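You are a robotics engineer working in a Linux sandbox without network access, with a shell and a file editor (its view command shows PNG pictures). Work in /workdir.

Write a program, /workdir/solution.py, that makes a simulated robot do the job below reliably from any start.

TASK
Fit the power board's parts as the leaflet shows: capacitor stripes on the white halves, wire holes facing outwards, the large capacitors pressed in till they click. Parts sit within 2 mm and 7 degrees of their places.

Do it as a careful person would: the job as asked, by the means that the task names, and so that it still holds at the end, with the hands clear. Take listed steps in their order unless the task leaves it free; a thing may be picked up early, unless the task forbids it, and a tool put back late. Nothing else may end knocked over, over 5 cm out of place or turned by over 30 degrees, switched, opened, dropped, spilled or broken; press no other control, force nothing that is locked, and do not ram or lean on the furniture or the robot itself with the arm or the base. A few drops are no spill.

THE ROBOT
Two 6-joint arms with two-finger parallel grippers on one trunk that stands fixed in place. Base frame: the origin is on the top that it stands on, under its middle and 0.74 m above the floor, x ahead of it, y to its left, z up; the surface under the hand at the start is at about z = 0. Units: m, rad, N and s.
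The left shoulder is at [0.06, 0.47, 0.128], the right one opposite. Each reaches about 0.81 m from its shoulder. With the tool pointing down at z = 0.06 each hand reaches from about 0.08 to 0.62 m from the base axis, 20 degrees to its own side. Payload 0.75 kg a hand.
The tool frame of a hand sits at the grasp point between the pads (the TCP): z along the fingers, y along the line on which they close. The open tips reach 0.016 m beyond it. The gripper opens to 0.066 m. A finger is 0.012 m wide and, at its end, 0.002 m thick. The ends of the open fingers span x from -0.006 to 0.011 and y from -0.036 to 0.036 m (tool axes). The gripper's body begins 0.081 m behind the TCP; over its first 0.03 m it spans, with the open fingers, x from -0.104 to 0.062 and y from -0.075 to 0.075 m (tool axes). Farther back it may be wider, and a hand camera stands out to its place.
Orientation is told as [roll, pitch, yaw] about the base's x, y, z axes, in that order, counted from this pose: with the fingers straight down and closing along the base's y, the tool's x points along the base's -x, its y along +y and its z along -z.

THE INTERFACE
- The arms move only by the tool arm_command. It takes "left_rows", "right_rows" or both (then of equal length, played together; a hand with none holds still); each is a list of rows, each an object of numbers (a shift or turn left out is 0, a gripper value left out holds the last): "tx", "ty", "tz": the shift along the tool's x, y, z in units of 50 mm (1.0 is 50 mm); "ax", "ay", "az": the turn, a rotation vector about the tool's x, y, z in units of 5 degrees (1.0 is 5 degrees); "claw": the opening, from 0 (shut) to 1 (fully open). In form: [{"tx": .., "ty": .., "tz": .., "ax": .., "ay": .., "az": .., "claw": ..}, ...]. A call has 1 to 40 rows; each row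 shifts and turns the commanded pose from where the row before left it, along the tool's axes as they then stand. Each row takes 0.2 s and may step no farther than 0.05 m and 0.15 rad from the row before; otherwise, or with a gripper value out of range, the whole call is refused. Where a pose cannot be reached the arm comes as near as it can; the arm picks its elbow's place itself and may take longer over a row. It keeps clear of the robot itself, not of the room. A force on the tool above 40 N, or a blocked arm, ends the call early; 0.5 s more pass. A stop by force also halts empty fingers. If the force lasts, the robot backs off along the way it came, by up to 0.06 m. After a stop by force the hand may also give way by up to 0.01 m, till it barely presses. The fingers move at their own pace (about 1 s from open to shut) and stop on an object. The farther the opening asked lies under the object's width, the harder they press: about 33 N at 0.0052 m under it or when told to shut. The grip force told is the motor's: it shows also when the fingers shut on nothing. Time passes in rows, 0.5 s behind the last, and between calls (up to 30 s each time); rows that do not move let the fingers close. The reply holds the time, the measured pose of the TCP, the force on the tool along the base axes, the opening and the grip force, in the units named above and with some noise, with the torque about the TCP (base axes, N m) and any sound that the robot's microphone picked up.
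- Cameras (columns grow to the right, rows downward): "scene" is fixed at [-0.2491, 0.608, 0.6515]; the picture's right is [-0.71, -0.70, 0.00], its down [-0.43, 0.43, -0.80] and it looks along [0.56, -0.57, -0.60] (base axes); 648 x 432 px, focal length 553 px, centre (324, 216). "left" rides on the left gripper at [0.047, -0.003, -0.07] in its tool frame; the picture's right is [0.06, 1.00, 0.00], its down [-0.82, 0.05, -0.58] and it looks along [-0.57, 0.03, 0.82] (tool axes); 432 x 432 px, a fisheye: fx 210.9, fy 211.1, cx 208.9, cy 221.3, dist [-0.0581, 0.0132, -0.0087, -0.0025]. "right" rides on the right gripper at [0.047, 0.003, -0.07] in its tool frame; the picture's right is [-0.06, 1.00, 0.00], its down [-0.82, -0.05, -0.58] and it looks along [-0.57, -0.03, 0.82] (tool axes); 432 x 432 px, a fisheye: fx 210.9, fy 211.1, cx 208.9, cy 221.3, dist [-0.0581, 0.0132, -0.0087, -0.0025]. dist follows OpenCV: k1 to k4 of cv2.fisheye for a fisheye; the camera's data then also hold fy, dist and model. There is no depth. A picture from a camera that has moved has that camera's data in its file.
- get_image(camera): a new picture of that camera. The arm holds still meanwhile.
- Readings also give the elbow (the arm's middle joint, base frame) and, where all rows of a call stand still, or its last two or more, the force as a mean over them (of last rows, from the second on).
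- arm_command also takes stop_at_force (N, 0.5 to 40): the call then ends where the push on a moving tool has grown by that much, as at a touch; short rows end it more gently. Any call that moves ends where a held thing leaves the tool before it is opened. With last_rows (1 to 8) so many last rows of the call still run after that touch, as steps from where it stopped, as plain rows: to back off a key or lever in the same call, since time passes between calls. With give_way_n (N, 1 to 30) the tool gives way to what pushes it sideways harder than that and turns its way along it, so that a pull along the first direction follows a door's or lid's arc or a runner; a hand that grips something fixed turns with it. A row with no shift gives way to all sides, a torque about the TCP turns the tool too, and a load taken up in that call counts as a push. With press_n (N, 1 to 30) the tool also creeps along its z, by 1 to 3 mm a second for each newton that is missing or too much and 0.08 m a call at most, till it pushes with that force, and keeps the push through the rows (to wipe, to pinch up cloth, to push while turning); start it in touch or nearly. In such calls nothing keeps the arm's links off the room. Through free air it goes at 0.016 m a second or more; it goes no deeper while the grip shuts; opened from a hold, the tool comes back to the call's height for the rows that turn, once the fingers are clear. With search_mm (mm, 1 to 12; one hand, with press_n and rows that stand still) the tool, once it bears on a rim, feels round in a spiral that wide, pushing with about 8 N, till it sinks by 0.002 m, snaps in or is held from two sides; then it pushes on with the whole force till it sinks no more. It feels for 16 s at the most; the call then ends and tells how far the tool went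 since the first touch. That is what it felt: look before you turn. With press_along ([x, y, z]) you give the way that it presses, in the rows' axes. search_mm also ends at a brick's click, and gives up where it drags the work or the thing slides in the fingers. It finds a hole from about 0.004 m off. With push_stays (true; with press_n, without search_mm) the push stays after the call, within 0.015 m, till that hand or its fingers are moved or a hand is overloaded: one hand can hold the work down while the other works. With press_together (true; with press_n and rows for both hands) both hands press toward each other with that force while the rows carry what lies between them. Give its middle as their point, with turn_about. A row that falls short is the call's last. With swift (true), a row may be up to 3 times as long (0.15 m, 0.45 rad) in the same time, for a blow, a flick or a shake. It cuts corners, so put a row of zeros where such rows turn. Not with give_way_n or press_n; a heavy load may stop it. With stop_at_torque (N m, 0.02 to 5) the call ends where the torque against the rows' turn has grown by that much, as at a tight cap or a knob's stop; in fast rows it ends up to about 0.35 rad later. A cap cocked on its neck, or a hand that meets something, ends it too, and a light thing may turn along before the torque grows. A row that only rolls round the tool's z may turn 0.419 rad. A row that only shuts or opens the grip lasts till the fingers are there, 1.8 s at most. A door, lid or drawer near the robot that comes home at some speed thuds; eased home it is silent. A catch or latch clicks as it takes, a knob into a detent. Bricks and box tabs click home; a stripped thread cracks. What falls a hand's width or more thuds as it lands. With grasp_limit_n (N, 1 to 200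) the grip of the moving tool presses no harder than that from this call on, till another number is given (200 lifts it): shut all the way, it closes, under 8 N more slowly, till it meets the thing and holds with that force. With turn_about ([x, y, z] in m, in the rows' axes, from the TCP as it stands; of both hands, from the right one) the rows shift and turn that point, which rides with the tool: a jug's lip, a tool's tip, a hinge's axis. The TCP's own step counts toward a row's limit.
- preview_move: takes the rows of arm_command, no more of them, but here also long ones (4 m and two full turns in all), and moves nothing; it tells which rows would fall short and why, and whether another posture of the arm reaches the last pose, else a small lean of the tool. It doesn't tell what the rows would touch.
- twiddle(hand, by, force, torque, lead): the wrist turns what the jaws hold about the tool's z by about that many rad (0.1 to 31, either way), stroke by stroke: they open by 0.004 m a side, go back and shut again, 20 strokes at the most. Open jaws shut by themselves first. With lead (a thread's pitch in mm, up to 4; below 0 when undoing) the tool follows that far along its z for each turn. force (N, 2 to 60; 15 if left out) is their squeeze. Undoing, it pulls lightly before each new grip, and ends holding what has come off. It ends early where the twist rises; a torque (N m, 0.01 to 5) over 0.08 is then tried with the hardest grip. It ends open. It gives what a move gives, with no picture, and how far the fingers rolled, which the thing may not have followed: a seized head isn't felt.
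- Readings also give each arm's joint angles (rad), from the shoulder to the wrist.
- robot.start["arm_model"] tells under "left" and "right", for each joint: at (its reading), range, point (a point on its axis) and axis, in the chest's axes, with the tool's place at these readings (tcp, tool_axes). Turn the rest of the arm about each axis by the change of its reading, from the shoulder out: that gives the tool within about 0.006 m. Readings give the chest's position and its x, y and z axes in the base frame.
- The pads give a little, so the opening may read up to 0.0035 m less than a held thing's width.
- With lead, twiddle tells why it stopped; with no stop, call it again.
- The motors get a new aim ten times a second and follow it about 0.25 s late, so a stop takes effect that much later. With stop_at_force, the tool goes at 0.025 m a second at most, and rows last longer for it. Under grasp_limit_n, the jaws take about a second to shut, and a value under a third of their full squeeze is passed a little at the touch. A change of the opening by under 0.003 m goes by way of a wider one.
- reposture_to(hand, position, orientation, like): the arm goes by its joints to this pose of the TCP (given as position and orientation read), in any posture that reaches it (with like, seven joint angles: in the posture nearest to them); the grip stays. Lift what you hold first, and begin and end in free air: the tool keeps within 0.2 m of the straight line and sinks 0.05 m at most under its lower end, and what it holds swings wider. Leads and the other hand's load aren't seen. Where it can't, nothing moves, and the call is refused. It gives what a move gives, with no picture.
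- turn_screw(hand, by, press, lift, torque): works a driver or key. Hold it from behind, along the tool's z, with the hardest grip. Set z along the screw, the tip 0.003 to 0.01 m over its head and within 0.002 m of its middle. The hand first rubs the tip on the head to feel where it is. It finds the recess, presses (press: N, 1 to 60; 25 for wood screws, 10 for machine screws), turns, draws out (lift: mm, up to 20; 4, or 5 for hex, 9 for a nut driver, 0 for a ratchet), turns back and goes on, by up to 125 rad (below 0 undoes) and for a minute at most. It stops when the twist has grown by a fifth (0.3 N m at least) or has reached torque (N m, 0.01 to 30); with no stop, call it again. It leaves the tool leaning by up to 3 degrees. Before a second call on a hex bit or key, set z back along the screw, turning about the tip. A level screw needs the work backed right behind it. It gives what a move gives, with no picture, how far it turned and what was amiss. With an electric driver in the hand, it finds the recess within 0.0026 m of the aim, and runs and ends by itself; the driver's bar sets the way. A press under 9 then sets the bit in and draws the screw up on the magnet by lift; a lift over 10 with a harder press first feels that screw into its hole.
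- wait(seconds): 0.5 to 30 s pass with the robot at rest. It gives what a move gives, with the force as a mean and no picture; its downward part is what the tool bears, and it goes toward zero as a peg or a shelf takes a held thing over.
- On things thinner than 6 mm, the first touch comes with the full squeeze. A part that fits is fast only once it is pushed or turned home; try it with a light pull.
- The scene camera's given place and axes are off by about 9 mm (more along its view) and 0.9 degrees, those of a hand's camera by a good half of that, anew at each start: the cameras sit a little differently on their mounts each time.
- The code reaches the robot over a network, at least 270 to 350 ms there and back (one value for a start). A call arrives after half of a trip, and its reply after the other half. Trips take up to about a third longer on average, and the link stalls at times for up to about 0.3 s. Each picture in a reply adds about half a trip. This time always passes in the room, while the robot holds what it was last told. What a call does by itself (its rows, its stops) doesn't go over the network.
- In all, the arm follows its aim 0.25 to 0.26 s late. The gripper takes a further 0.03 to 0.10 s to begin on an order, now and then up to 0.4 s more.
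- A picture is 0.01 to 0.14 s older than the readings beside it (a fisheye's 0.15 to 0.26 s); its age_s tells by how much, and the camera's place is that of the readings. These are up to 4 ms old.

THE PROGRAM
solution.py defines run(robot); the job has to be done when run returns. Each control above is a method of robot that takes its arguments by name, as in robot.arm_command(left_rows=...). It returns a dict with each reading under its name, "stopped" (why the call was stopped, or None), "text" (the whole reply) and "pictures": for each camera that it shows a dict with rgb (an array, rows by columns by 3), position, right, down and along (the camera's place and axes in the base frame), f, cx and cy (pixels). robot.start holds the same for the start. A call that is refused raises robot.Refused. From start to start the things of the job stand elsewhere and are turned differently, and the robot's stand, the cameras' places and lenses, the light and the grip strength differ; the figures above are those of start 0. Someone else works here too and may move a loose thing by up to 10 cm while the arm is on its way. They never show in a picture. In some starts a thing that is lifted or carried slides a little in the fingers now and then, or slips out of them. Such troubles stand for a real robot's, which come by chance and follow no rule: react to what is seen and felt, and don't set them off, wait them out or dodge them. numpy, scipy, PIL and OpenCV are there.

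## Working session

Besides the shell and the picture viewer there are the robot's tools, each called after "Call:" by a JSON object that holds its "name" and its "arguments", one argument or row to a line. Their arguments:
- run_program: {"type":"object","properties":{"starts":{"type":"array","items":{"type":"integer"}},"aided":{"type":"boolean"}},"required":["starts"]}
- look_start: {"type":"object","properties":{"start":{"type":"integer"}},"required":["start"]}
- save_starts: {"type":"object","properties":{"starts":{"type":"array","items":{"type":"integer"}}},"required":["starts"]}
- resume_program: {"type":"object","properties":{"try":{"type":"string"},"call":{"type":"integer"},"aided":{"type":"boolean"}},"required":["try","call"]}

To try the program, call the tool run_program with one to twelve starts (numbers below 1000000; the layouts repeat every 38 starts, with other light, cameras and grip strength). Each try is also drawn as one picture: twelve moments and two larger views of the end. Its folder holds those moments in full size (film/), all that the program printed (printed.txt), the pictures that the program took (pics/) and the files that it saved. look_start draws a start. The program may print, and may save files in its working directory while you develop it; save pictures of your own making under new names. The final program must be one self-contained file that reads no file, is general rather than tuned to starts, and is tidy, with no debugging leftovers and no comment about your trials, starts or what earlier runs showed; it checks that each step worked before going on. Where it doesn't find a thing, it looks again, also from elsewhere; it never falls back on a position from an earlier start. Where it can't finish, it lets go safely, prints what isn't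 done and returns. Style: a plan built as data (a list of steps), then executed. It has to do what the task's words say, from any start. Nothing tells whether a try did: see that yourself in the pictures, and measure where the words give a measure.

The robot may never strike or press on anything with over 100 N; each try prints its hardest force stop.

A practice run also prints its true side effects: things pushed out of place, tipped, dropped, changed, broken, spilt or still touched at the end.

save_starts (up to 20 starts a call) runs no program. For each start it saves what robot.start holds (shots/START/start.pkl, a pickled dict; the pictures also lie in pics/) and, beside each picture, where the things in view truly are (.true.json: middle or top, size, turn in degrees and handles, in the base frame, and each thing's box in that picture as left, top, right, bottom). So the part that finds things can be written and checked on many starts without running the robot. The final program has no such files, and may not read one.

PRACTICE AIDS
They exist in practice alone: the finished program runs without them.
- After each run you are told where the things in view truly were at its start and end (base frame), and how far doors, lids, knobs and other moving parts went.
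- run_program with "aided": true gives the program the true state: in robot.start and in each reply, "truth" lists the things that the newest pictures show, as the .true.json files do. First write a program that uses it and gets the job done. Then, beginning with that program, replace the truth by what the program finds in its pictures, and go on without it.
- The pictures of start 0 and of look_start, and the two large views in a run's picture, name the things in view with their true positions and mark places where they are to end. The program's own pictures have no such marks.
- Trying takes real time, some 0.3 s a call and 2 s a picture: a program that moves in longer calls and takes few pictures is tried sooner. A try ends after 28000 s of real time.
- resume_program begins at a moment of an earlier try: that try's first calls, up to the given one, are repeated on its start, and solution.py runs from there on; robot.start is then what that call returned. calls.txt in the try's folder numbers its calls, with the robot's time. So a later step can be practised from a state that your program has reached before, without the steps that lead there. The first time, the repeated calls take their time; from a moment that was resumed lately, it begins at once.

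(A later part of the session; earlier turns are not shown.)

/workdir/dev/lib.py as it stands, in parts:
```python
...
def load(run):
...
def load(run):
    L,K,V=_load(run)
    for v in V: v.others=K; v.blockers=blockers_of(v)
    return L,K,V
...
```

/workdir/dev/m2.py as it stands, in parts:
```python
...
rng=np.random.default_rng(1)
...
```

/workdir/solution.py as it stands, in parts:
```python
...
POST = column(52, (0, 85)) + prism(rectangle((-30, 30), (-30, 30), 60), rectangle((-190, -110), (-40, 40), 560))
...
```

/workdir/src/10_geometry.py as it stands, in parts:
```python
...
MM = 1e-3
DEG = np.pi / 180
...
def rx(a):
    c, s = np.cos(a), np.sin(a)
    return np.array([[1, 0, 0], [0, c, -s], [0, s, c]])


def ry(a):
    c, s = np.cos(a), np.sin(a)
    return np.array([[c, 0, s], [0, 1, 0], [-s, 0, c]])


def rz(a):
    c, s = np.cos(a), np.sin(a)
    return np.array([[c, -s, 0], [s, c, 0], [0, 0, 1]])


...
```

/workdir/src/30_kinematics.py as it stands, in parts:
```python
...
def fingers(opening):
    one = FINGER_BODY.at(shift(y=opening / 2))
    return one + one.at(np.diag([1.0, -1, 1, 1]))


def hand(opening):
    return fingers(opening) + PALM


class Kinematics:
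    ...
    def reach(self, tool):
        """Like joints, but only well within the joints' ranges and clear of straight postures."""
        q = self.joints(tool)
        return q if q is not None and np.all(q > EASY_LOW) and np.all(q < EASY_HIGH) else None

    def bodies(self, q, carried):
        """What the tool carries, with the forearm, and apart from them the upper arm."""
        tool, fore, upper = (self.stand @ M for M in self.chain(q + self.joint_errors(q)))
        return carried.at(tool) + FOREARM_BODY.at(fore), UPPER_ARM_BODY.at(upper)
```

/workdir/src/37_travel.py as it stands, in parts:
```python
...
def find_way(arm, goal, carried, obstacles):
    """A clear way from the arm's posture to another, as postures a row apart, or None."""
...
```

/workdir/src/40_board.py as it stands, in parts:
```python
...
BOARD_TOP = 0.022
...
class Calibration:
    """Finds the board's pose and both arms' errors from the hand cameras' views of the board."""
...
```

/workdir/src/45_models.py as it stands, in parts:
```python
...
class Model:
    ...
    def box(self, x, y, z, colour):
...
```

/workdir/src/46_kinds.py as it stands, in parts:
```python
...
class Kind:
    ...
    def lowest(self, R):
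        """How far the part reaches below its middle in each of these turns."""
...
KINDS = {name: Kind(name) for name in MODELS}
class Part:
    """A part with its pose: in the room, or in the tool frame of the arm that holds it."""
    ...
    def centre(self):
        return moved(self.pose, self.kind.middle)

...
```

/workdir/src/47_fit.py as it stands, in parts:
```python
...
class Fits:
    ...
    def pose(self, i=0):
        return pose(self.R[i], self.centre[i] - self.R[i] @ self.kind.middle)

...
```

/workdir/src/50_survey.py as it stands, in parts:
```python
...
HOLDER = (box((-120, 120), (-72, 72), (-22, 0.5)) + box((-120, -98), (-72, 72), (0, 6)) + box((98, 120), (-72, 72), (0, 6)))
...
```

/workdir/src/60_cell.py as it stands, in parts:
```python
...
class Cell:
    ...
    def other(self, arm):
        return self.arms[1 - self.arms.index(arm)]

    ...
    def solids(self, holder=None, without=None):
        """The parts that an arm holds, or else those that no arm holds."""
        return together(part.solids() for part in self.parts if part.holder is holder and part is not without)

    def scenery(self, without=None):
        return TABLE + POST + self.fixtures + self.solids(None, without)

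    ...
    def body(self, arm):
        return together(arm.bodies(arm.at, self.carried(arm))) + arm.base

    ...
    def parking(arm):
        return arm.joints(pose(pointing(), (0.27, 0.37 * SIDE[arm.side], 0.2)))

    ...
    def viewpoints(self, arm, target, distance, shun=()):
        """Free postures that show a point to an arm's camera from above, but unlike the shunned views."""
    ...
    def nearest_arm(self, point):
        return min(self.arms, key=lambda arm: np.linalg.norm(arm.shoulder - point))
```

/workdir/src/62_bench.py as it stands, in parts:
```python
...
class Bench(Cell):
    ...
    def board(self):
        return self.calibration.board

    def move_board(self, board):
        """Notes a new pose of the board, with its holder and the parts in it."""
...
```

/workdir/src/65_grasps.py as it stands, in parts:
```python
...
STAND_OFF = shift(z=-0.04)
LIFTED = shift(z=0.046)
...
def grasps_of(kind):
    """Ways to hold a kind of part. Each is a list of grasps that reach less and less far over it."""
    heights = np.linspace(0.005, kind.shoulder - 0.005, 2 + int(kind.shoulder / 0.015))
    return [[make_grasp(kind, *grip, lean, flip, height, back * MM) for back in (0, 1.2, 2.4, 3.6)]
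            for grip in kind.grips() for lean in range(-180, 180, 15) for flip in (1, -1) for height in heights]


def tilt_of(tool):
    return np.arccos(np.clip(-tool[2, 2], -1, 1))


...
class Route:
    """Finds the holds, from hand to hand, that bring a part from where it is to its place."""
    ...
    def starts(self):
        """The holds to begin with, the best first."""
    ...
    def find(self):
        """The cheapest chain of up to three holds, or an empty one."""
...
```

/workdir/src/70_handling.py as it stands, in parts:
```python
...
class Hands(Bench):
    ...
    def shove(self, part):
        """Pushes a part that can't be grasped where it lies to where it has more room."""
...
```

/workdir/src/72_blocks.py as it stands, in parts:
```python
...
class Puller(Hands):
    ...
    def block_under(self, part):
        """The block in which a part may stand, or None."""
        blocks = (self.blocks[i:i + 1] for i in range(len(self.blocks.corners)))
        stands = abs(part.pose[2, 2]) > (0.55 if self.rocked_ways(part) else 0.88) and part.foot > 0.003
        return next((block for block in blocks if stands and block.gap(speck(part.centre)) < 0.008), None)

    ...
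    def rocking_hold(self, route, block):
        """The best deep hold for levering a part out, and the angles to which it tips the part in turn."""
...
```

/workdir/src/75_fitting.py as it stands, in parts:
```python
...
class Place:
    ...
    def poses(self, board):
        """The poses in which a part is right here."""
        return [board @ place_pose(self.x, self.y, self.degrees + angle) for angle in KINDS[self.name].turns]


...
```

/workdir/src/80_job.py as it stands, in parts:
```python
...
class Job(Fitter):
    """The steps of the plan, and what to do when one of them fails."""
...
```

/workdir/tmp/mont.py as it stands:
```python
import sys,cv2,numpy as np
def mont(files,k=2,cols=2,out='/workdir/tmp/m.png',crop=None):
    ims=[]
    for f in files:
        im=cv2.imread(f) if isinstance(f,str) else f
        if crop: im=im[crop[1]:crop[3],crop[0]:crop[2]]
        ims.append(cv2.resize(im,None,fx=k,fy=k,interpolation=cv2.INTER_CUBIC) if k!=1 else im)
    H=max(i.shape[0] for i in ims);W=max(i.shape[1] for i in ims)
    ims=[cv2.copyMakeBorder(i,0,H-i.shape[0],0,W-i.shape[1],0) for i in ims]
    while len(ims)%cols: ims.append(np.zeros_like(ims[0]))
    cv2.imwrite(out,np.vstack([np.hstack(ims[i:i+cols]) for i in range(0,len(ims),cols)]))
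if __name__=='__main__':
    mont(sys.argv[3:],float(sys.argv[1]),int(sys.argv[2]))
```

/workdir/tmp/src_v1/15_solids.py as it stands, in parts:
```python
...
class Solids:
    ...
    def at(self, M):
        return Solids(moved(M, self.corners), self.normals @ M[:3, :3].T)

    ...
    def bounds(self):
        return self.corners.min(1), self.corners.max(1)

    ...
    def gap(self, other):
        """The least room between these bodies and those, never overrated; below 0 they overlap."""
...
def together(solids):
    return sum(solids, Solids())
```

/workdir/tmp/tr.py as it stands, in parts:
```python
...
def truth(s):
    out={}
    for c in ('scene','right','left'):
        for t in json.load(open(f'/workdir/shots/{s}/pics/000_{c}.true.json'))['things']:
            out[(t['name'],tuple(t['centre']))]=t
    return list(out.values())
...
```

```bash
cd /workdir/dev; cat mk.sh rec.py hooks.py j2.py ed.py; cat lib.py
```

```text
#!/bin/bash
cd /workdir/dev; cat ../src/*.py rec.py hooks.py "$@" > ../solution.py; python -c "import ast;ast.parse(open('/workdir/solution.py').read())"; date

import pickle as _pickle
class Recorder:
    def __init__(s, robot): s._r = robot; s.start = robot.start; s.Refused = robot.Refused; s.log = []; s.last = robot.start; s.tag = None; s.extra = {}
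    def __getattr__(s, name):
        def call(**k):
            rep = getattr(s._r, name)(**k); s.last = {**s.last, **rep}; kept = dict(rep)
            if name == 'get_image':
                kept['pictures'] = {c: {**p, 'rgb': None} for c, p in rep['pictures'].items()}
            s.log.append(dict(kind='pic' if name == 'get_image' else name, args=k, rep=kept, cam=k.get('camera'), tag=s.tag)); return rep
        return call
    def dump(s): _pickle.dump(dict(start=s.start, log=s.log, extra=s.extra), open('log.pkl', 'wb'))
np.set_printoptions(legacy="1.25",precision=3, suppress=True, linewidth=200)

import time, traceback, functools
_T = open('trace.txt', 'w'); _S = dict(r=None, fits=None, depth=0)
def clock(): r = _S['r']; return r.last.get('clock', 0) if r else 0
def T(*a): print('%4.0f %s' % (clock(), ' ' * _S['depth']), *a, file=_T, flush=True)
def sounds(rep): return [l for l in rep['text'].split('\n') if not l.startswith(('left', 'right', 'chest', 'clock', 'stopped in'))]
def keep(what, obj):
    r = _S['r']; r.extra.setdefault('kept', []).append((what, len(r.log), obj))
def pack(fits):
    return dict(kind=fits.kind.name, R=fits.R, centre=fits.centre, strayed=fits.strayed, firmness=fits.firmness, score=fits.score, share=fits.share, glimpses=[g.args for g in fits.glimpses])
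def hook(cls, name):
    def deco(f):
        old = cls.__dict__[name]; static = isinstance(old, staticmethod); old = old.__func__ if static else old
        def new(*a, **k): return f(old, *a, **k)
        setattr(cls, name, staticmethod(new) if static else new)
    return deco
def nest(old, *a, **k):
    _S['depth'] += 1
    try: return old(*a, **k)
    finally: _S['depth'] -= 1
@hook(Glimpse, '__init__')
def _(old, self, view, centre, radius, slide, frame=np.eye(4), swayed=False, blockers=Solids(), lenience=1):
    old(self, view, centre, radius, slide, frame, swayed, blockers, lenience); B = view.blockers + blockers
    self.args = (getattr(view, 'call', None), view.pose, (B.corners.astype(np.float32), B.normals.astype(np.float32)), centre, radius, slide, frame, swayed, lenience)
@hook(Arm, 'look')
def _(old, self):
    v = old(self); v.call = len(self.robot.log); self.robot.log[-1]['pose'] = v.pose; return v
@hook(Arm, 'read')
def _(old, self, reply):
    old(self, reply)
    if reply.get('heard'): T('HEARD', reply['heard'])
    if reply.get('stopped'): T('STOPPED', self.side, reply['stopped'])
@hook(Fits, 'rank')
def _(old, self, *a): _S['fits'] = self; return old(self, *a)
def true_of(name, near):
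    for e in _S['r'].log[::-1]:
        if e['kind'] == 'pic':
            ts = [t for t in e['rep'].get('truth', []) if t['name'] == name]
            return min(ts, key=lambda t: np.linalg.norm(np.array(t['centre']) - near), default=None)
def desc(h): G = h.grasp.pose; return '%s(%.0f,%.0f,h%.0f)' % (h.arm.side[0], np.arccos(np.clip(-G[2, 2], -1, 1)) / DEG, np.arctan2(G[1, 1], G[0, 1]) / DEG % 180, moved(G, PAD)[2] / MM)
def tw(M, n=1): e = to_twist(M); return '%s %s' % ((e[:3] / DEG).round(n), (e[3:] / MM).round(1))
def change(kind, before, after): return '%s %s' % ((rotvec(after[:3, :3] @ before[:3, :3].T) / DEG).round(), ((moved(after, kind.middle) - moved(before, kind.middle)) / MM).round(1))
def pdesc(p): return '%s %s t%.0f foot %.1f' % (p.kind.name, (p.centre / MM).round(), np.arccos(np.clip(p.pose[2, 2], -1, 1)) / DEG, p.foot / MM)
@hook(Bench, 'calibrate')
def _(old, self):
    nest(old, self); T('calibrated', len(self.calibration.sightings), tw(self.board), 'cpu %.0f' % time.process_time())
    _S['r'].extra.update(errors={a.side: a.errors for a in self.arms}, board=self.board)
@hook(Bench, 'survey')
def _(old, self): nest(old, self); T('surveyed', len(self.parts), 'blocks', len(self.blocks.corners), 'cpu %.0f' % time.process_time()); keep('scene', dict(parts=[(p.kind.name, p.pose, p.odds) for p in self.parts], fixtures=self.fixtures.corners))
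@hook(Bench, 'search')
def _(old, self, name, point): T('SEARCH', name, point); nest(old, self, name, point)
@hook(Bench, 'examine')
def _(old, self, part):
    found = nest(old, self, part); keep('examine', pack(_S['fits']))
    t = found and true_of(found.kind.name, found.centre)
    T('examined', part.kind.name, '%.2f' % part.certainty, '->', found and '%s %.2f' % (pdesc(found), found.certainty), t and 'true %s t%s' % ((np.array(t['centre']) / MM).round(), t['tilt'])); return found
@hook(Bench, 'find_board')
def _(old, self): b = self.board; T('FIND BOARD'); nest(old, self); T('board moved', tw(inverse(b) @ self.board))
@hook(BoardPattern, 'refine')
def _(old, self, view, board, blockers):
    new, q = old(self, view, board, blockers); T('board q %.2f' % q, (to_twist(inverse(board) @ new)[2:5] / [DEG, MM, MM]).round(2)); return new, q
@hook(Route, 'find')
def _(old, self): t = time.process_time(); ch = old(self); T('route', *map(desc, ch), '%.1f' % ch[-1].cost if ch else '', 'cpu %.1f' % (time.process_time() - t)); return ch
@hook(Hands, 'spot')
def _(old, self, arm, part):
    before = self.where(part)
    try: return old(self, arm, part)
    finally: f = _S['fits']; keep('spot', pack(f)); T('spot %.2f' % f.share[0], change(part.kind, before, f.pose()))
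@hook(Hands, 'close_on')
def _(old, self, hold, part, grasp): old(self, hold, part, grasp); T('closed', desc(hold), 'width %.1f/%.1f' % (part.width / MM, hold.grasp.width / MM))
@hook(Hands, 'slide')
def _(old, self, part, view): s = old(self, part, view); keep('slide', pack(_S['fits'])); T('slide %.1f share %.2f' % (s / MM, _S['fits'].share[0])); return s
@hook(Hands, 'inspect')
def _(old, self, part):
    before = part.pose; _S['fits'] = None
    try: old(self, part)
    finally:
        f = _S['fits']
        if f:
            keep('held', pack(f)); rival = [s for s, R in zip(f.score, f.R) if np.sum(R * f.R[0]) < 2.7]
            T('held %.2f' % f.share[0], '%.0f' % f.score[0], 'rival %.0f' % rival[0] if rival else '', change(part.kind, before, f.pose()), 'sway', (f.strayed[0, 6:9] / MM).round(1))
for _name in ('put_down', 'shove'):
    @hook(Hands, _name)
    def _(old, self, part, name=_name): T(name.upper(), part.kind.name); nest(old, self, part)
@hook(Puller, 'rocking_hold')
def _(old, self, route, block):
    t = time.process_time(); h, s = old(self, route, block); w = route.rest[:3, :3] @ h.grasp.pose[:3, 1]
    T('rocking', desc(h), 'way %.0f' % (np.arctan2(w[1], w[0]) / DEG), [round(v / DEG) for v in s], 'cpu %.1f' % (time.process_time() - t)); return h, s
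@hook(Puller, 'tip')
def _(old, part, grasp, frame, goal):
    a = part.holder; n = len(_S['r'].log)
    try: ok = None; ok = old(part, grasp, frame, goal); return ok
    finally:
        R = [e['rep'] for e in _S['r'].log[n:]]; now = inverse(frame) @ a.here() @ inverse(grasp.pose)
        T('tip %.0f' % (goal / DEG), ok, 'at %.0f z%.1f' % (np.arcsin(grasp.pose[:3, 1] @ now[:3, 2]) / DEG, now[2, 3] / MM), 'w', *['%.1f' % ((r[a.side + '_grip_width'] - part.width) / MM) for r in R], 'F', *['%.0f' % r[a.side + '_contact_force'][2] for r in R], 'M%.2f' % max(np.linalg.norm(r[a.side + '_wrist_torque']) for r in R))
_agreement = agreement
def agreement(a, b): _S['agree'] = _agreement(a, b); return _S['agree']
@hook(Puller, 'comes_free')
def _(old, self, part):
    a = part.holder; o = a.opening; tool = a.here(); free = old(self, part); f = []
    for e in [e for e in _S['r'].log if e['kind'] == 'pic'][-2:]:
        near = (tool @ part.pose)[:3, 3]; ts = [t for t in e['rep'].get('truth', []) if 'block' in t['name']]
        t = min(ts, key=lambda t: np.linalg.norm(np.array(t['centre']) - near), default=None); f.append(t and (round(t['centre'][2] / MM), t['tilt']))
    keep('free', dict(call=len(_S['r'].log), tool=tool, pose=part.pose, kind=part.kind.name))
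    T('free', free, '%.2f' % _S['agree'], 'block', f, 'opening %.1f %.1f' % (o / MM, a.opening / MM)); return free
@hook(Fitter, 'peck')
def _(old, self, part, aim):
    p = old(self, part, aim); a = part.holder; e = inverse(self._goal()) @ a.here() @ part.pose @ PIN_TIPS
    T('peck', 'aim', (moved(inverse(self._goal()), aim[:3, 3])[:2] / MM).round(1), 'hover', _S['hover'], 'end', tw(e), 'F%.0f' % a.reply[a.side + '_contact_force'][2]); return p
@hook(Arm, 'sink')
def _(old, self, tip, height):
    if _S.get('goal'): _S['hover'] = tw(inverse(_S['goal']()) @ self.here() @ tip)
    old(self, tip, height)
@hook(Fitter, 'insert')
def _(old, self, part, place, goal):
    local = inverse(self.board) @ goal; self._goal = _S['goal'] = lambda: self.board @ local; _S['part'] = part
    T('insert', 'tilt %.0f' % (tilt_of(goal @ inverse(part.pose)) / DEG)); nest(old, self, part, place, goal)
@hook(Arm, 'bear')
def _(old, self, force, tip=np.eye(4)):
    old(self, force, tip)
    if force and _S.get('goal'): T('bear', force, tw(inverse(_S['goal']()) @ self.here() @ tip), 'F%.0f' % self.reply[self.side + '_contact_force'][2])
def board_truth(job, place):
    b = true_of('power board holder', job.board[:3, 3])
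    t = true_of(place.name, place.poses(job.board)[0][:3, 3])
    if not (b and t): return ''
    yaw = rotvec(job.board[:3, :3])[2]; d = rz(-yaw) @ (np.array(t['centre']) - b['centre']) / MM - [place.x, place.y, 0]
    return 'true %s z%+.1f yaw %.0f tilt %s' % (d[:2].round(1), t['centre'][2] / MM - 22 - (KINDS[place.name].size[2] / MM - 6) / 2, (t['yaw'] - yaw / DEG - place.degrees + 45) % 90 - 45, t['tilt'])
@hook(Fitter, 'seating')
def _(old, self, place, views):
    s = old(self, place, views); f = _S['fits']; keep('seat', pack(f))
    T('seat', place.name, len(views), '%.2f' % f.share[0], s is not None and tw(s), board_truth(self, place)); return s
@hook(Fitter, 'press_home')
def _(old, self, place, seen): T('PRESS HOME'); nest(old, self, place, seen)
@hook(Job, 'attempt')
def _(old, self, step):
    if not (step.title.startswith('make sure') and step.arguments[0].done): T('==', step.title, 'cpu %.0f' % time.process_time())
    action = step.action
    def traced(*a):
        try: action(*a)
        except (Trouble, self.robot.Refused) as e: T('TROUBLE', e, [f.name for f in traceback.extract_tb(e.__traceback__) if f.name not in ('new', '_', 'nest', 'traced')][-4:]); raise
        except Exception: T('CRASH', traceback.format_exc()); raise
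    return old(self, Step(step.title, traced, step.arguments, step.tries, step.vital))
@hook(Job, 'recover')
def _(old, self):
    try: nest(old, self)
    except (Trouble, self.robot.Refused) as e: T('TROUBLE IN RECOVERY', e); raise
_job_run = run
def run(robot):
    r = _S['r'] = Recorder(robot)
    try: main(r)
    finally: r.dump(); T('end cpu %.0f' % time.process_time())

EXTRAS = True
def main(r):
    job = Job(r)
    for step in make_plan(job)[:2]: job.attempt(step)
    wedged = [p for p in job.parts if p.certainty > 0.2 and job.block_under(p)]; T('wedged', *map(pdesc, wedged))
    old = job.locate
    def locate(name, wanted):
        for p in [p for p in job.parts if p.loose and p.kind.name == name and job.block_under(p)]:
            f = job.examine(p)
            if f and f.kind.name == name: return f
        return old(name, wanted)
    job.locate = locate; names = [p.kind.name for p in wedged]
    for place in job.places:
        if place.name in names:
            names.remove(place.name); job.attempt(Step(f"fit {place}", job.fit, (place,), tries=3))
    if EXTRAS:
        job.attempt(Step('review', job.review, tries=1))
        def pp():
            part = old('choke', 1); route = Route(job, part); job.pick(route.starts()[0], part, route.spin); job.put_down(part); job.examine(part)
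        job.attempt(Step('put down', pp, tries=1))
        def sh():
            part = old('film capacitor', 1); job.shove(part); job.examine(part)
        job.attempt(Step('shove', sh, tries=1))
        job.move_board(job.board @ pose(rz(0.3), (0.05, -0.04, 0))); job.attempt(Step('find board', job.find_board, tries=1))
    job.attempt(Step('back', job.draw_back))
def edit(p, *pairs):
    p='/workdir/'+p; s=open(p).read()
    for a,b in pairs:
        assert s.count(a)==1,(p,a[:80],s.count(a)); s=s.replace(a,b)
    open(p,'w').write(s)
def between(p, a, b, new):
    p='/workdir/'+p; s=open(p).read(); assert s.count(a)==1,(a,s.count(a)); i=s.index(a); j=s.index(b,i) if b else len(s)
    open(p,'w').write(s[:i]+new+s[j:])
import glob as _g, os as _o
_o.environ.setdefault('OPENBLAS_NUM_THREADS','1')
for _f in sorted(_g.glob('/workdir/src/*.py')): exec(compile(open(_f).read(),_f,'exec'))
import sys,glob,json,pickle
sys.path.insert(0,'/workdir/tmp')
from mont import mont
from tr import truth
np.set_printoptions(precision=3,suppress=True,linewidth=200)
def save(name,im,k=1):
    if k!=1: im=cv2.resize(im,None,fx=k,fy=k,interpolation=cv2.INTER_CUBIC)
    cv2.imwrite('/workdir/tmp/'+name+'.png',np.ascontiguousarray(im[...,::-1] if im.ndim==3 else im))
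def load_old(run):
    L=pickle.load(open(f'/workdir/runs/{run}/log.pkl','rb')); out=[]; last=L['start']
    K={h:Kinematics(h,L['start']) for h in SIDE}
    for e in L['log']:
        if e['kind']=='pic':
            v=View(e['rep']['pictures'][e['cam']]); v.read=last; v.tag=e.get('tag'); v.truth=e['rep'].get('truth'); out.append(v); v.name=e['cam']
            if e['cam'] in K:
                v.arm=K[e['cam']]; v.joints=v.arm.nominal_joints(v.told@inverse(v.arm.told_mount)); v.opening=last[e['cam']+'_grip_width']
        else: last=e['rep']
    return L,K,out
def load(run):
    L=pickle.load(open(f'/workdir/runs/{run}/log.pkl','rb')); out=[]; last=L['start']
    K={h:Kinematics(h,L['start']) for h in SIDE}
    files=sorted((f for f in glob.glob(f'/workdir/runs/{run}/pics/*.png') if not f.split('/')[-1].startswith('000_')),key=lambda f:int(f.split('/')[-1].split('_')[0]))
    for h in K:
        if 'errors' in L['extra']: K[h].set_errors(L['extra']['errors'][h])
    for i,e in enumerate(L['log']):
        if e['kind']=='pic':
            p=e['rep']['pictures'][e['cam']]
            if p['rgb'] is None:
                f=files[len(out)]; assert e['cam'] in f; p={**p,'rgb':cv2.imread(f)[...,::-1]}
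            v=View(p); v.read=last; v.tag=e.get('tag'); v.truth=e['rep'].get('truth'); out.append(v); v.name=e['cam']; v.call=i+1; v.hands=e.get('hands')
            if e['cam'] in K:
                v.arm=K[e['cam']]; v.joints=v.arm.nominal_joints(v.told@inverse(v.arm.told_mount)); v.opening=last[e['cam']+'_grip_width']; v.pose=v.arm.camera(v.joints)
        else: last=e['rep']
    return L,K,out
def gam(im,g=0.6): return np.clip((im/255.)**g*255,0,255).astype(np.uint8)
def crop(v,c,half=0.035,n=300,camera=None):
    M=v.pose if camera is None else camera
    c=np.array(c,float); z=unit(c-M[:3,3]); x=unit(M[:3,0]-z*(z@M[:3,0])); y=np.cross(z,x)
    a,b=np.meshgrid(*[np.linspace(-half,half,n)]*2)
    uv=v.pixels(c+a[...,None]*x+b[...,None]*y,M).astype(np.float32)
    return cv2.remap(v.rgb,uv[...,0],uv[...,1],cv2.INTER_CUBIC)
def sheet(ims,cols,k=1): mont([np.ascontiguousarray(i[...,::-1]) for i in ims],k,cols)
def blockers_of(v):
    return fingers(round(v.opening,3)).at(v.arm.tool(v.joints)) if v.arm is not None else Solids()
def overlay(fits,n,i=0,k=3,plain=False):
    g=fits.glimpses[n]
    im=cv2.resize(gam(g.rgb),None,fx=k,fy=k,interpolation=cv2.INTER_CUBIC)
    if plain: return im
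    import copy; f=copy.copy(fits); f.keep([i])
    _,R,eyes=f.stance(n); P,D,Ln,sorts,seen=f.kind.model.outline(eyes)
    X=(P-eyes[:,None])@R.transpose(0,2,1); uv,free=g.project(X)
    for p,s,t in zip(uv[0],(seen&free)[0],sorts[0]):
        if s: cv2.circle(im,tuple(int(x) for x in ((p+0.5)*k-0.5)*16),int(6*k),[(0,255,0),(255,0,0),(255,255,0),(0,255,255)][t],-1,cv2.LINE_AA,4)
    return im
def close_sets(runs=(7,11,21,22,23,25,4,36)):
    for run in runs:
        L,K,V=load(f'016_start{run}'); T={}
        for v in V:
            for t in v.truth or []: T[(t['name'],tuple(t['centre']))]=t
        for t in L['start']['truth']: T[(t['name'],tuple(t['centre']))]=t
        for tag in dict.fromkeys(v.tag for v in V if isinstance(v.tag,tuple)):
            yield run,T[tag],[v for v in V if v.tag==tag],[v for v in V if v.tag in('survey','cal')]
def explain(f,i=0):
    import copy; f=copy.copy(f); f.keep([i]); s='prior %.0f'%-(f.firmness*f.strayed**2).sum()
    for n,g in enumerate(f.glimpses):
        h,_,uv,nr,lk,l,sort=g.edge_points(*f.stance(n)); _,d,w=g.pair(uv,nr,lk); fo=w*np.exp(-d**2)
        h,uv,c,a=g.surface_points(*f.stance(n)); x,y=np.rint(uv).astype(int).T
        s+=' |'+''.join(' %s %.0f/%.0f'%('FCMP'[j],(fo*l)[sort==j].sum(),l[sort==j].sum()) for j in range(4))+' col %.0f/%.0f'%((a*g.matches[c,y,x]).sum(),(a*TELLING[c]).sum())
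    print('%.0f'%f.score[0],s,(f.strayed[0,9:]/MM).round(1))
def blockers_of(v):
    if v.arm is None: return Solids()
    B=(fingers(round(v.opening,3))+PALM[[0,2,3]]).at(v.arm.tool(v.joints))
    for h,(M,o,q) in (v.hands or {}).items():
        if h!=v.name: B=B+together(v.others[h].bodies(q,hand(round(o,3))))
    return B+POST+together(k.base for k in v.others.values())+v.arm.bodies(v.joints,Solids())[1]
_load=load
def load(run):
    L,K,V=_load(run)
    for v in V: v.others=K; v.blockers=blockers_of(v)
    return L,K,V
def kept(run):
    L,K,V=load(run); by={v.call:v for v in V}; out=[]
    for what,call,p in L['extra'].get('kept',[]):
        if not isinstance(p,dict) or 'glimpses' not in p: continue
        def make(p=p):
            G=[]
            for c,P,B,centre,radius,slide,frame,swayed,*more in p['glimpses']:
                v=by[c]; v.pose=P; v.blockers=Solids(*(b.astype(float) for b in B)); v.clear=None; G.append(Glimpse(v,centre,radius,slide,frame,swayed,Solids(),*more)); G[-1].view=v
            f=Fits(KINDS[p['kind']],G,p['R'],p['centre'],[1]*6); f.strayed,f.firmness,f.score,f.share=p['strayed'],p['firmness'],p['score'],p['share']; return f
        out.append((what,by[p['glimpses'][0][0]].read['clock'],p['kind'],make))
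    return L,K,V,out
def fit(im,n=260): return cv2.resize(im,(n,n),interpolation=cv2.INTER_AREA)
```

```bash
cd /workdir/dev; ls -t | head -30; cat ../tmp/tr.py; python - <<'E'
from lib import *
for t in truth(27): print(t)
E
```

```text
hooks.py
p5.py
m6.py
m5.py
j3.py
m2.py
p4.py
p3.py
m4.py
p2.py
m3.py
p1.py
m1.py
k7.py
k6.py
k5.py
k4.py
k3.py
k2.py
k1.py
j2.py
lib.py
rec.py
ed.py
b2.py
t2.py
t1.py
w10.py
b1.py
x3.py
import json,glob,sys,pickle
def truth(s):
    out={}
    for c in ('scene','right','left'):
        for t in json.load(open(f'/workdir/shots/{s}/pics/000_{c}.true.json'))['things']:
            out[(t['name'],tuple(t['centre']))]=t
    return list(out.values())
if __name__=='__main__':
  for s in range(38):
    d=pickle.load(open(f'/workdir/shots/{s}/start.pkl','rb'))
    T=truth(s)
    f=lambda v:' '.join('%.2f'%x for x in v)
    print(s,'L',f(d['left_position']),'R',f(d['right_position']),[ (t['name'][:6],*t['centre'][:2],t['yaw']) for t in T if 'block' in t['name'] or 'holder' in t['name'] or 'leaf' in t['name']], 'cam',f(d['pictures']['scene']['position']),d['chest position'])
{'name': 'buzzer', 'centre': [0.436, -0.324, 0.01], 'size': [0.018, 0.018, 0.02], 'yaw': 155.0, 'tilt': 0, 'foot_top_z': [0.0, 0.02], 'box': [11, 203, 18, 213]}
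{'name': 'film capacitor', 'centre': [0.102, 0.038, 0.006], 'size': [0.026, 0.011, 0.025], 'yaw': 150.0, 'tilt': 90, 'foot_top_z': [0.0, 0.011], 'box': [111, 9, 141, 29]}
{'name': 'screw terminal', 'centre': [0.354, 0.005, 0.006], 'size': [0.023, 0.012, 0.023], 'yaw': -87.0, 'tilt': 90, 'foot_top_z': [0.0, 0.013], 'box': [102, 143, 120, 160]}
{'name': 'screw terminal', 'centre': [0.362, 0.372, 0.006], 'size': [0.023, 0.012, 0.023], 'yaw': 105.0, 'tilt': 90, 'foot_top_z': [0.0, 0.013], 'box': [311, 146, 326, 162]}
{'name': 'choke', 'centre': [0.387, 0.008, 0.014], 'size': [0.02, 0.02, 0.028], 'yaw': -169.0, 'tilt': 0, 'foot_top_z': [0.0, 0.028], 'box': [105, 163, 121, 179]}
{'name': 'small capacitor', 'centre': [0.195, -0.202, 0.011], 'size': [0.016, 0.016, 0.031], 'yaw': -118.0, 'tilt': 68, 'foot_top_z': [-0.004, 0.025], 'box': [16, 95, 28, 110]}
{'name': 'small capacitor', 'centre': [0.353, -0.036, 0.008], 'size': [0.016, 0.016, 0.031], 'yaw': 5.0, 'tilt': 90, 'foot_top_z': [0.0, 0.016], 'box': [83, 147, 100, 161]}
{'name': 'power relay', 'centre': [0.33, -0.163, 0.016], 'size': [0.013, 0.029, 0.031], 'yaw': 162.0, 'tilt': 0, 'foot_top_z': [0.0, 0.031], 'box': [28, 148, 47, 166]}
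{'name': 'power relay', 'centre': [0.066, 0.353, 0.016], 'size': [0.013, 0.029, 0.031], 'yaw': 124.0, 'tilt': 0, 'foot_top_z': [0.0, 0.031]}
{'name': 'power relay', 'centre': [0.109, -0.099, 0.016], 'size': [0.013, 0.029, 0.031], 'yaw': 6.0, 'tilt': 0, 'foot_top_z': [0.0, 0.031], 'box': [38, 33, 76, 64]}
{'name': 'transformer', 'centre': [0.153, 0.206, 0.023], 'size': [0.041, 0.035, 0.034], 'yaw': -118.0, 'tilt': 3, 'foot_top_z': [0.005, 0.041], 'box': [214, 12, 257, 43]}
{'name': 'heat sink', 'centre': [0.127, -0.275, 0.007], 'size': [0.035, 0.013, 0.044], 'yaw': -32.0, 'tilt': 90, 'foot_top_z': [0.0, 0.013]}
{'name': 'large capacitor', 'centre': [0.275, 0.421, 0.013], 'size': [0.025, 0.025, 0.046], 'yaw': 9.0, 'tilt': 90, 'foot_top_z': [0.0, 0.025], 'box': [333, 103, 361, 127]}
{'name': 'large capacitor', 'centre': [0.194, 0.399, 0.013], 'size': [0.025, 0.025, 0.046], 'yaw': -158.0, 'tilt': 90, 'foot_top_z': [0.0, 0.025], 'box': [322, 57, 358, 89]}
{'name': 'clock module', 'centre': [0.359, -0.461, 0.017], 'size': [0.024, 0.014, 0.018], 'yaw': -90.0, 'tilt': 0, 'foot_top_z': [0.008, 0.026]}
{'name': 'blade fuse', 'centre': [0.359, -0.413, 0.017], 'size': [0.019, 0.005, 0.019], 'yaw': -90.0, 'tilt': 0, 'foot_top_z': [0.008, 0.026], 'box': [-10, 185, -5, 190]}
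```

```bash
cd /workdir/dev; head -50 t2.py; echo ------; cat p5.py | head -40; python - <<'E'
from lib import *
for s in (0,4):
  for t in truth(s): 
    if 'block' in t['name'] or 'holder' in t['name'] or 'leaf' in t['name']: print(s,t)
E
```

```text
from lib import *
ims=[]
for run in ('018_start25','018_start21'):
    L,K,V,kp=kept(run)
    for what,t,name,make in kp:
        if what=='held' and name=='heat sink' and (run[-1]=='5' or t<1560):
            f=make(); ims+=[fit(gam(overlay(f,n,plain=True)[20:-20,20:-20],0.7),256) for n in range(5)]
sheet(ims[:15],5)
------
from ed import *
edit('src/45_models.py',
('''    return model.patch((-2.2, 2.2), -6.3, (14.3, 18.7), -1, "silver")
''','''    for rows in model.lines:
        between_fins = (abs(rows[:, 0]) > 9) & (abs(rows[:, 0]) < 17.3)
        rows[between_fins, 12] *= 0.3
    return model.patch((-2.2, 2.2), -6.3, (14.3, 18.7), -1, "silver")
'''))
edit('src/46_kinds.py',
('''    def lowest(self, R):''','''    def grips(self):
        """The spins of the lines along which fingers may close on it, each with how far aside from its middle."""
        if self.name == "heat sink":
            return [(0, 0.0), (90, -0.0135), (90, 0.0135)]
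        return [(spin, 0.0) for spin in range(0, 180, 30 if self.round else 90)]

    def lowest(self, R):'''))
edit('src/65_grasps.py',
('def make_grasp(kind, spin, lean, flip, height, back):','def make_grasp(kind, spin, aside, lean, flip, height, back):'),
('''and stop short of a point of its axis."""''','''and stop short of a point in it."""'''),
('UP * height - along * back','UP * height + side * aside - along * back'),
('''    return [[make_grasp(kind, spin, lean, flip, height, back * MM) for back in (0, 1.2, 2.4, 3.6)]
            for spin in range(0, 180, 30 if kind.round else 90) for lean in range(-180, 180, 15)
            for flip in (1, -1) for height in heights]''','''    return [[make_grasp(kind, *grip, lean, flip, height, back * MM) for back in (0, 1.2, 2.4, 3.6)]
            for grip in kind.grips() for lean in range(-180, 180, 15) for flip in (1, -1) for height in heights]'''),
('front.gap(self.fixed[1:]), front','front.gap(self.fixed[1:] + arm.guard), front'))
edit('src/30_kinematics.py',
('''FINGER_BODY = ''','''BASE_GUARD = column(112, (-128, -92)) + column(95, (-92, -45)) + column(80, (-45, 40))
FINGER_BODY = '''),
('''        self.base = BASE_BODY.at(shift(*self.shoulder))
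''','''        self.base, self.guard = BASE_BODY.at(shift(*self.shoulder)), BASE_GUARD.at(shift(*self.shoulder))
'''))
edit('src/37_travel.py',
('front[:-1].gap(upper + arm.base))','front[:-1].gap(upper + arm.guard))'),
('''ROOMY = 0.02''','''BEYOND = box((300, 900), (548, 900), (0, 125)) + box((560, 900), (580, 900), (0, 350)) + box((200, 900), (-900, -470), (0, 80))
ROOMY = 0.02'''))
edit('src/60_cell.py',('self.fixtures, self.screens = UNSEEN, Solids()','self.fixtures, self.screens = UNSEEN + BEYOND, Solids()'))
edit('src/62_bench.py',('''        self.fixtures = self.screens = HOLDER.at(board) + self.blocks + self.foreign
''','''        self.screens = HOLDER.at(board) + self.blocks + self.foreign
        self.fixtures = self.screens + BEYOND
'''))
0 {'name': 'power board holder', 'centre': [0.275, -0.02, 0.014], 'size': [0.24, 0.144, 0.028], 'yaw': -90.0, 'tilt': 0, 'foot_top_z': [0.0, 0.028], 'box': [-4, 55, 123, 173]}
0 {'name': 'wide parts block', 'centre': [0.332, 0.258, 0.006], 'size': [0.205, 0.245, 0.012], 'yaw': -90.0, 'tilt': 0, 'foot_top_z': [0.0, 0.012], 'box': [101, 58, 262, 195]}
```

```bash
cd /workdir/dev; cat > dry.py <<'E'
from lib import *
import time
class Fake:
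    class Refused(Exception): pass
    def __init__(s,start): s.start=start
    def reposture_to(s,**k): raise s.Refused()
def world(s):
    start=pickle.load(open(f'/workdir/shots/{s}/start.pkl','rb')); job=Job(Fake(start)); T=truth(s)
    for a in job.arms: a.at=a.aim=job.parking(a)
    b=[t for t in T if 'holder' in t['name']]
    b=b[0] if b else dict(centre=[0.28,0,0],yaw=-90)
    yaw=(b['yaw']+180)%180-180
    job.calibration=Calibration(job.arms,pose(rz(yaw*DEG),(*b['centre'][:2],BOARD_TOP)))
    job.blocks=together(box(*[(-x*500,x*500) for x in t['size'][:2]],(0,12)).at(pose(rz(t['yaw']*DEG),(*t['centre'][:2],0))) for t in T if 'parts block' in t['name'])
    job.move_board(job.board); rng=np.random.default_rng(s)
    for t in T:
        if t['name'] in KINDS and t['centre'][1]>-0.44:
            k=KINDS[t['name']]; R=rz(t['yaw']*DEG)
            if t['tilt']>45:
                h=t['foot_top_z'][1]-t['foot_top_z'][0]
                R=R@(rx(rng.choice([-1,1])*np.pi/2) if k.round or abs(h-k.size[1])<abs(h-k.size[0]) else ry(np.pi/2))
            floor=0.006 if t['tilt']<20 and t['foot_top_z'][0]>0.003 else 0.012 if t['foot_top_z'][0]>0.009 else 0
            c=np.array([*t['centre'][:2],floor+k.lowest(R[None])[0]])
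            job.parts.append(Part(k,pose(R,c-R@k.middle)))
    return job
if __name__=='__main__':
  for s in map(int,sys.argv[1:]):
    job=world(s); out=[]; t0=time.process_time()
    for place in job.places:
        ps=[p for p in job.parts if p.loose and p.kind.name==place.name]
        if not ps: out.append('-'); continue
        p=max(ps,key=lambda p:p.centre[1]); arm=job.nearest_arm(p.centre)
        vp=[next(job.viewpoints(arm,p.centre,d),None) is not None for d in (0.14,0.182)]
        route=Route(job,p,place.poses(job.board)); tag=''
        if (b:=job.block_under(p)):
            try: h,an=job.rocking_hold(Route(job,p),b); tag='W%s'%[round(a/DEG) for a in an]
            except Trouble as e: tag='W!!'
        ch=route.find()
        if not ch: tag+='NONE(%d) %s %s'%(len(route.starts()),p.kind.name,(p.centre/MM).round())
        else:
            h=ch[0]; q=h.arm.reach(route.rest@h.grasp.pose@STAND_OFF); w=find_way(h.arm,q,hand(h.opening),job.scenery()+job.body(job.other(h.arm)))
            tag+='%d:%.0f'%(len(ch),ch[-1].cost)+('' if w else 'NOWAY')
        if not any(vp): tag+='NOVIEW'
        out.append(tag); p.fitted=True; p.pose=place.poses(job.board)[0]
    print(s,*out,'cpu %.0f'%(time.process_time()-t0),flush=True)
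E
(python dry.py $(seq 0 2 37) > ../tmp/dry0.txt 2>&1 &  python dry.py $(seq 1 2 37) > ../tmp/dry1.txt 2>&1; wait); cat ../tmp/dry0.txt ../tmp/dry1.txt | sort -n
```

```text
0 2:4 3:11 2:4 W[-46, 38]1:0 1:0 2:5 2:5 1:0 1:0 1:0 1:0 1:0 W[-46, 46]1:0 W[46, -46]1:0 cpu 9
1 2:4 1:1 NONE(0) screw terminal [214. 451.   6.] 2:4 1:0 2:5 2:5 1:0 1:0 1:0 1:0 2:4 2:4 2:4 cpu 8
2 2:4 1:3 NONE(0) screw terminal [261. 118.   6.] 2:4 1:0 1:0 2:6 1:0 1:0 1:0 1:0 2:5 2:4 2:4 cpu 7
3 2:5 3:10 2:4 2:5 1:0 2:5 2:6 2:4 1:0 1:0 1:0 2:4 2:4 2:4 cpu 7
4 1:1 3:10 2:4 2:4 1:0 2:5 2:5 1:0 1:0 1:0 1:0 1:0 2:4 1:0 cpu 8
5 2:4 1:1 2:4 2:5 2:5 1:0 2:5 1:0 1:0 1:0 1:0 2:4 2:4 2:4 cpu 6
6 1:1 1:1 2:5 3:9 1:0 1:0 1:2 1:0 1:0 1:0 1:0 2:4 1:0 2:4 cpu 6
7 2:4 1:1 2:5 3:9 1:0 2:5 2:5 2:4 2:4 1:0 1:0 2:4 2:4 2:4 cpu 7
8 2:4 1:1 2:4 3:9 1:0 2:5 2:6 1:0 1:0 1:0 1:1 2:4 2:4 2:4 cpu 7
9 2:4 1:1 2:4 2:4 2:5 2:5 2:5 1:0 1:0 1:0 1:0 2:4 2:4 W[-46, 46]1:0 cpu 8
10 2:4 3:10 2:5 2:5 2:5 2:5 2:5 1:0 1:0 1:0 1:0 2:4 2:4 2:4 cpu 7
11 2:4 1:1 2:4 2:4 1:0 2:5 2:5 1:0 1:0 1:0 1:0 2:5 1:0 2:4 cpu 6
12 NONE(0) film capacitor [340.  20.   5.] 1:1 2:5 NONE(0) screw terminal [ 26. 104.   6.] 1:0 2:6 2:7 1:0 1:0 2:4 1:0 2:4 2:4 2:4 cpu 6
13 1:1 3:13 NONE(0) screw terminal [316. 514.   6.] 2:4 1:0 3:9 2:5 1:0 1:0 1:0 1:0 2:4 2:4 2:4 cpu 8
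14 2:4 1:1 2:5 1:0 1:0 2:5 2:5 1:1 1:0 1:0 1:0 2:4 2:4 2:4 cpu 7
15 2:4 1:1 2:5 2:5 1:0 W[-46, 46]1:0 2:5 1:0 1:0 1:0 1:0 2:4 2:4 - cpu 7
16 2:4 1:1 2:4 2:4 1:0 1:2 1:2 1:0 1:0 1:0 1:0 2:5 1:1 2:4 cpu 9
17 2:4 1:1 2:4 2:4 1:0 2:5 1:2 1:0 1:0 1:0 1:0 2:4 2:4 2:4 cpu 8
18 2:4 1:1 2:4 3:9 1:0 2:6 2:5 1:0 1:0 1:0 1:0 2:4 2:4 2:4 cpu 7
19 NONE(0) film capacitor [137. 338.   5.] 1:1 2:4 2:4 1:0 2:5 2:6 1:0 1:0 1:0 1:0 2:5 1:0 2:4 cpu 6
20 2:5 W[-46, 46]1:1 3:9 2:5 1:0 2:5 2:5 1:0 1:0 1:0 1:0 2:4 2:4NOWAY 1:0 cpu 10
21 2:4 1:1 2:4 2:4 1:0 2:5 2:5 1:0 1:0 1:0 1:0 2:4 2:8 2:4 cpu 9
22 2:4 - 2:4 2:5 2:5 2:5 2:5 1:0 1:0 1:0 1:0 2:4 1:0 2:4 cpu 6
23 2:4 1:1 NONE(0) screw terminal [286. 406.   6.] - 2:5 2:5 2:6 1:0 1:0 1:0 1:0 2:6 2:4 2:4 cpu 6
24 2:4 1:1 3:10 2:4 1:0 2:6 1:2 1:0 1:0 1:0 1:0 2:4 2:4 2:4 cpu 6
25 2:4 1:2 2:4 2:4 1:0 2:5 2:6 1:0 1:0 1:0 1:0 1:0 2:4 2:4 cpu 7
26 2:4 1:1 2:4 2:5 1:0 2:5 2:5 1:0 1:0 1:0 1:0 2:4 1:1 2:4 cpu 7
27 2:4 1:1 2:4 NONE(0) screw terminal [354.   5.   6.] 1:0 NONE(0) small capacitor [353. -36.   8.] 2:5 NONE(0) power relay [ 66. 353.  18.] 1:0 1:0 1:0 2:5 2:4 2:5 cpu 6
28 2:4 1:1 2:5 2:4 1:0 2:5 2:5 1:0 1:0 1:0 1:0 2:4 1:0 2:4 cpu 6
29 3:9 1:1 1:0 2:5 1:0 2:5 2:6 1:0 1:0 1:0 1:0 2:4 2:5NOWAY 2:4 cpu 9
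30 2:5 1:1 2:4 2:4 1:0 1:2 2:5 1:0 1:0 1:0 1:0 2:5 3:9 W[-46, 46]1:0 cpu 7
31 2:4 1:1 2:5 - 1:0 2:6 2:5 1:0 1:0 1:0 1:0 2:4 2:6 2:4 cpu 6
32 2:4 3:10 2:5 3:9 W[-46, 46]1:0 2:5 2:6 1:0 1:0 1:0 1:0 2:4 2:4 2:4 cpu 8
33 2:4 1:1 2:4 1:0 1:0 2:5 2:5 1:0 1:0 1:0 1:0 2:4 2:5 2:4 cpu 6
34 2:4 1:1 3:9 NONE(0) screw terminal [119. -60.   6.] 1:0 2:5 - 1:0 1:0 1:0 1:0 2:4 W[-46, 46]1:0 2:4 cpu 6
35 2:4 1:1 2:5 2:4 1:0 2:5 2:5 1:0 1:0 1:0 1:0 1:0 2:4 2:4 cpu 6
36 2:5 1:1 3:9 2:4 1:0 2:6NOWAY 2:5 1:0 1:0 1:0 1:0 2:5 1:0 2:4 cpu 8
37 2:5 1:1 2:4 2:4 1:0 2:5 2:7 1:0 1:0 1:0 1:0 2:4 W[-46, 46]1:0 2:4 cpu 7
```

```bash
cd /workdir/dev; cat > dry2.py <<'E'
from dry import *
from collections import Counter
def why(route,arm,grasp):
    tool=route.rest@grasp.pose
    if tilt_of(tool)>55*DEG or fingers(grasp.width+0.007).at(tool).bounds[0][:,2].min()<0.0012: return None
    ps=[arm.reach(M) for M in (tool,tool@STAND_OFF,LIFTED@tool)]
    if any(q is None for q in ps): return 'reach'
    front=arm.bodies(ps[0],hand(grasp.width+0.006))[0]; c=route.cell
    g={n:front.gap(S) for n,S in dict(post=POST,holder=HOLDER.at(c.board),blocks=c.blocks,beyond=BEYOND,guard=arm.guard,others=route.others).items()}
    n=min(g,key=g.get); return '%s'%n,round(g[n]/MM)
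for s,pt in [(1,(214,451)),(2,(261,118)),(12,(340,20)),(12,(26,104)),(13,(316,514)),(19,(137,338)),(27,(354,5)),(27,(353,-36)),(27,(66,353)),(34,(119,-60))]:
    job=world(s); p=min(job.parts,key=lambda p:np.linalg.norm(p.centre[:2]/MM-pt)); route=Route(job,p)
    best={}
    for arm in job.arms:
        for gs in grasps_of(p.kind):
            w=why(route,arm,gs[0])
            if isinstance(w,tuple): best[arm.side[0]+w[0]]=max(best.get(arm.side[0]+w[0],-99),w[1])
            elif w: best[arm.side[0]+w]=best.get(arm.side[0]+w,0)+1
    print(s,p.kind.name,pt,best,'board',(job.board[:2,3]/MM).round(), 'holder gap %.0f'%(p.solids().gap(HOLDER.at(job.board))/MM))
    for a in job.arms:
        a.move=lambda *k,**kw:None
    job.travel=lambda *k,**kw:None
    for i in range(3):
        try: job.shove(p)
        except Trouble as e: print('   ',e); break
        n=len(Route(job,p).starts()); print('    shoved to',(p.centre/MM).round(),n)
        if n: break
E
python dry2.py
```

```text
1 screw terminal (214, 451) {} board [280.   0.] holder gap 60
    shoved to [242. 467.   6.] 9
2 screw terminal (261, 118) {} board [280.   0.] holder gap -12
    there is no way to get at the screw terminal
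12 film capacitor (340, 20) {} board [280.   0.] holder gap -11
    there is no way to get at the film capacitor
12 screw terminal (26, 104) {} board [280.   0.] holder gap 60
    shoved to [ 42. 132.   6.] 0
    shoved to [ 58. 159.   6.] 6
13 screw terminal (316, 514) {} board [275.  30.] holder gap 60
    shoved to [284. 514.   6.] 3
19 film capacitor (137, 338) {} board [275. -70.] holder gap 60
    shoved to [153. 366.   5.] 0
    shoved to [181. 382.   5.] 0
    shoved to [197. 409.   5.] 0
27 screw terminal (354, 5) {} board [280.   0.] holder gap -7
    there is no way to get at the screw terminal
27 small capacitor (353, -36) {} board [280.   0.] holder gap -8
    there is no way to get at the small capacitor
27 power relay (66, 353) {'lguard': -6, 'lreach': 15, 'lothers': -23, 'rreach': 84} board [280.   0.] holder gap 60
    shoved to [ 98. 353.  18.] 0
    shoved to [130. 353.  18.] 9
34 screw terminal (119, -60) {} board [225. -70.] holder gap 20
    shoved to [119. -92.   6.] 0
    shoved to [ 119. -124.    6.] 0
    shoved to [ 119. -156.    6.] 0
```

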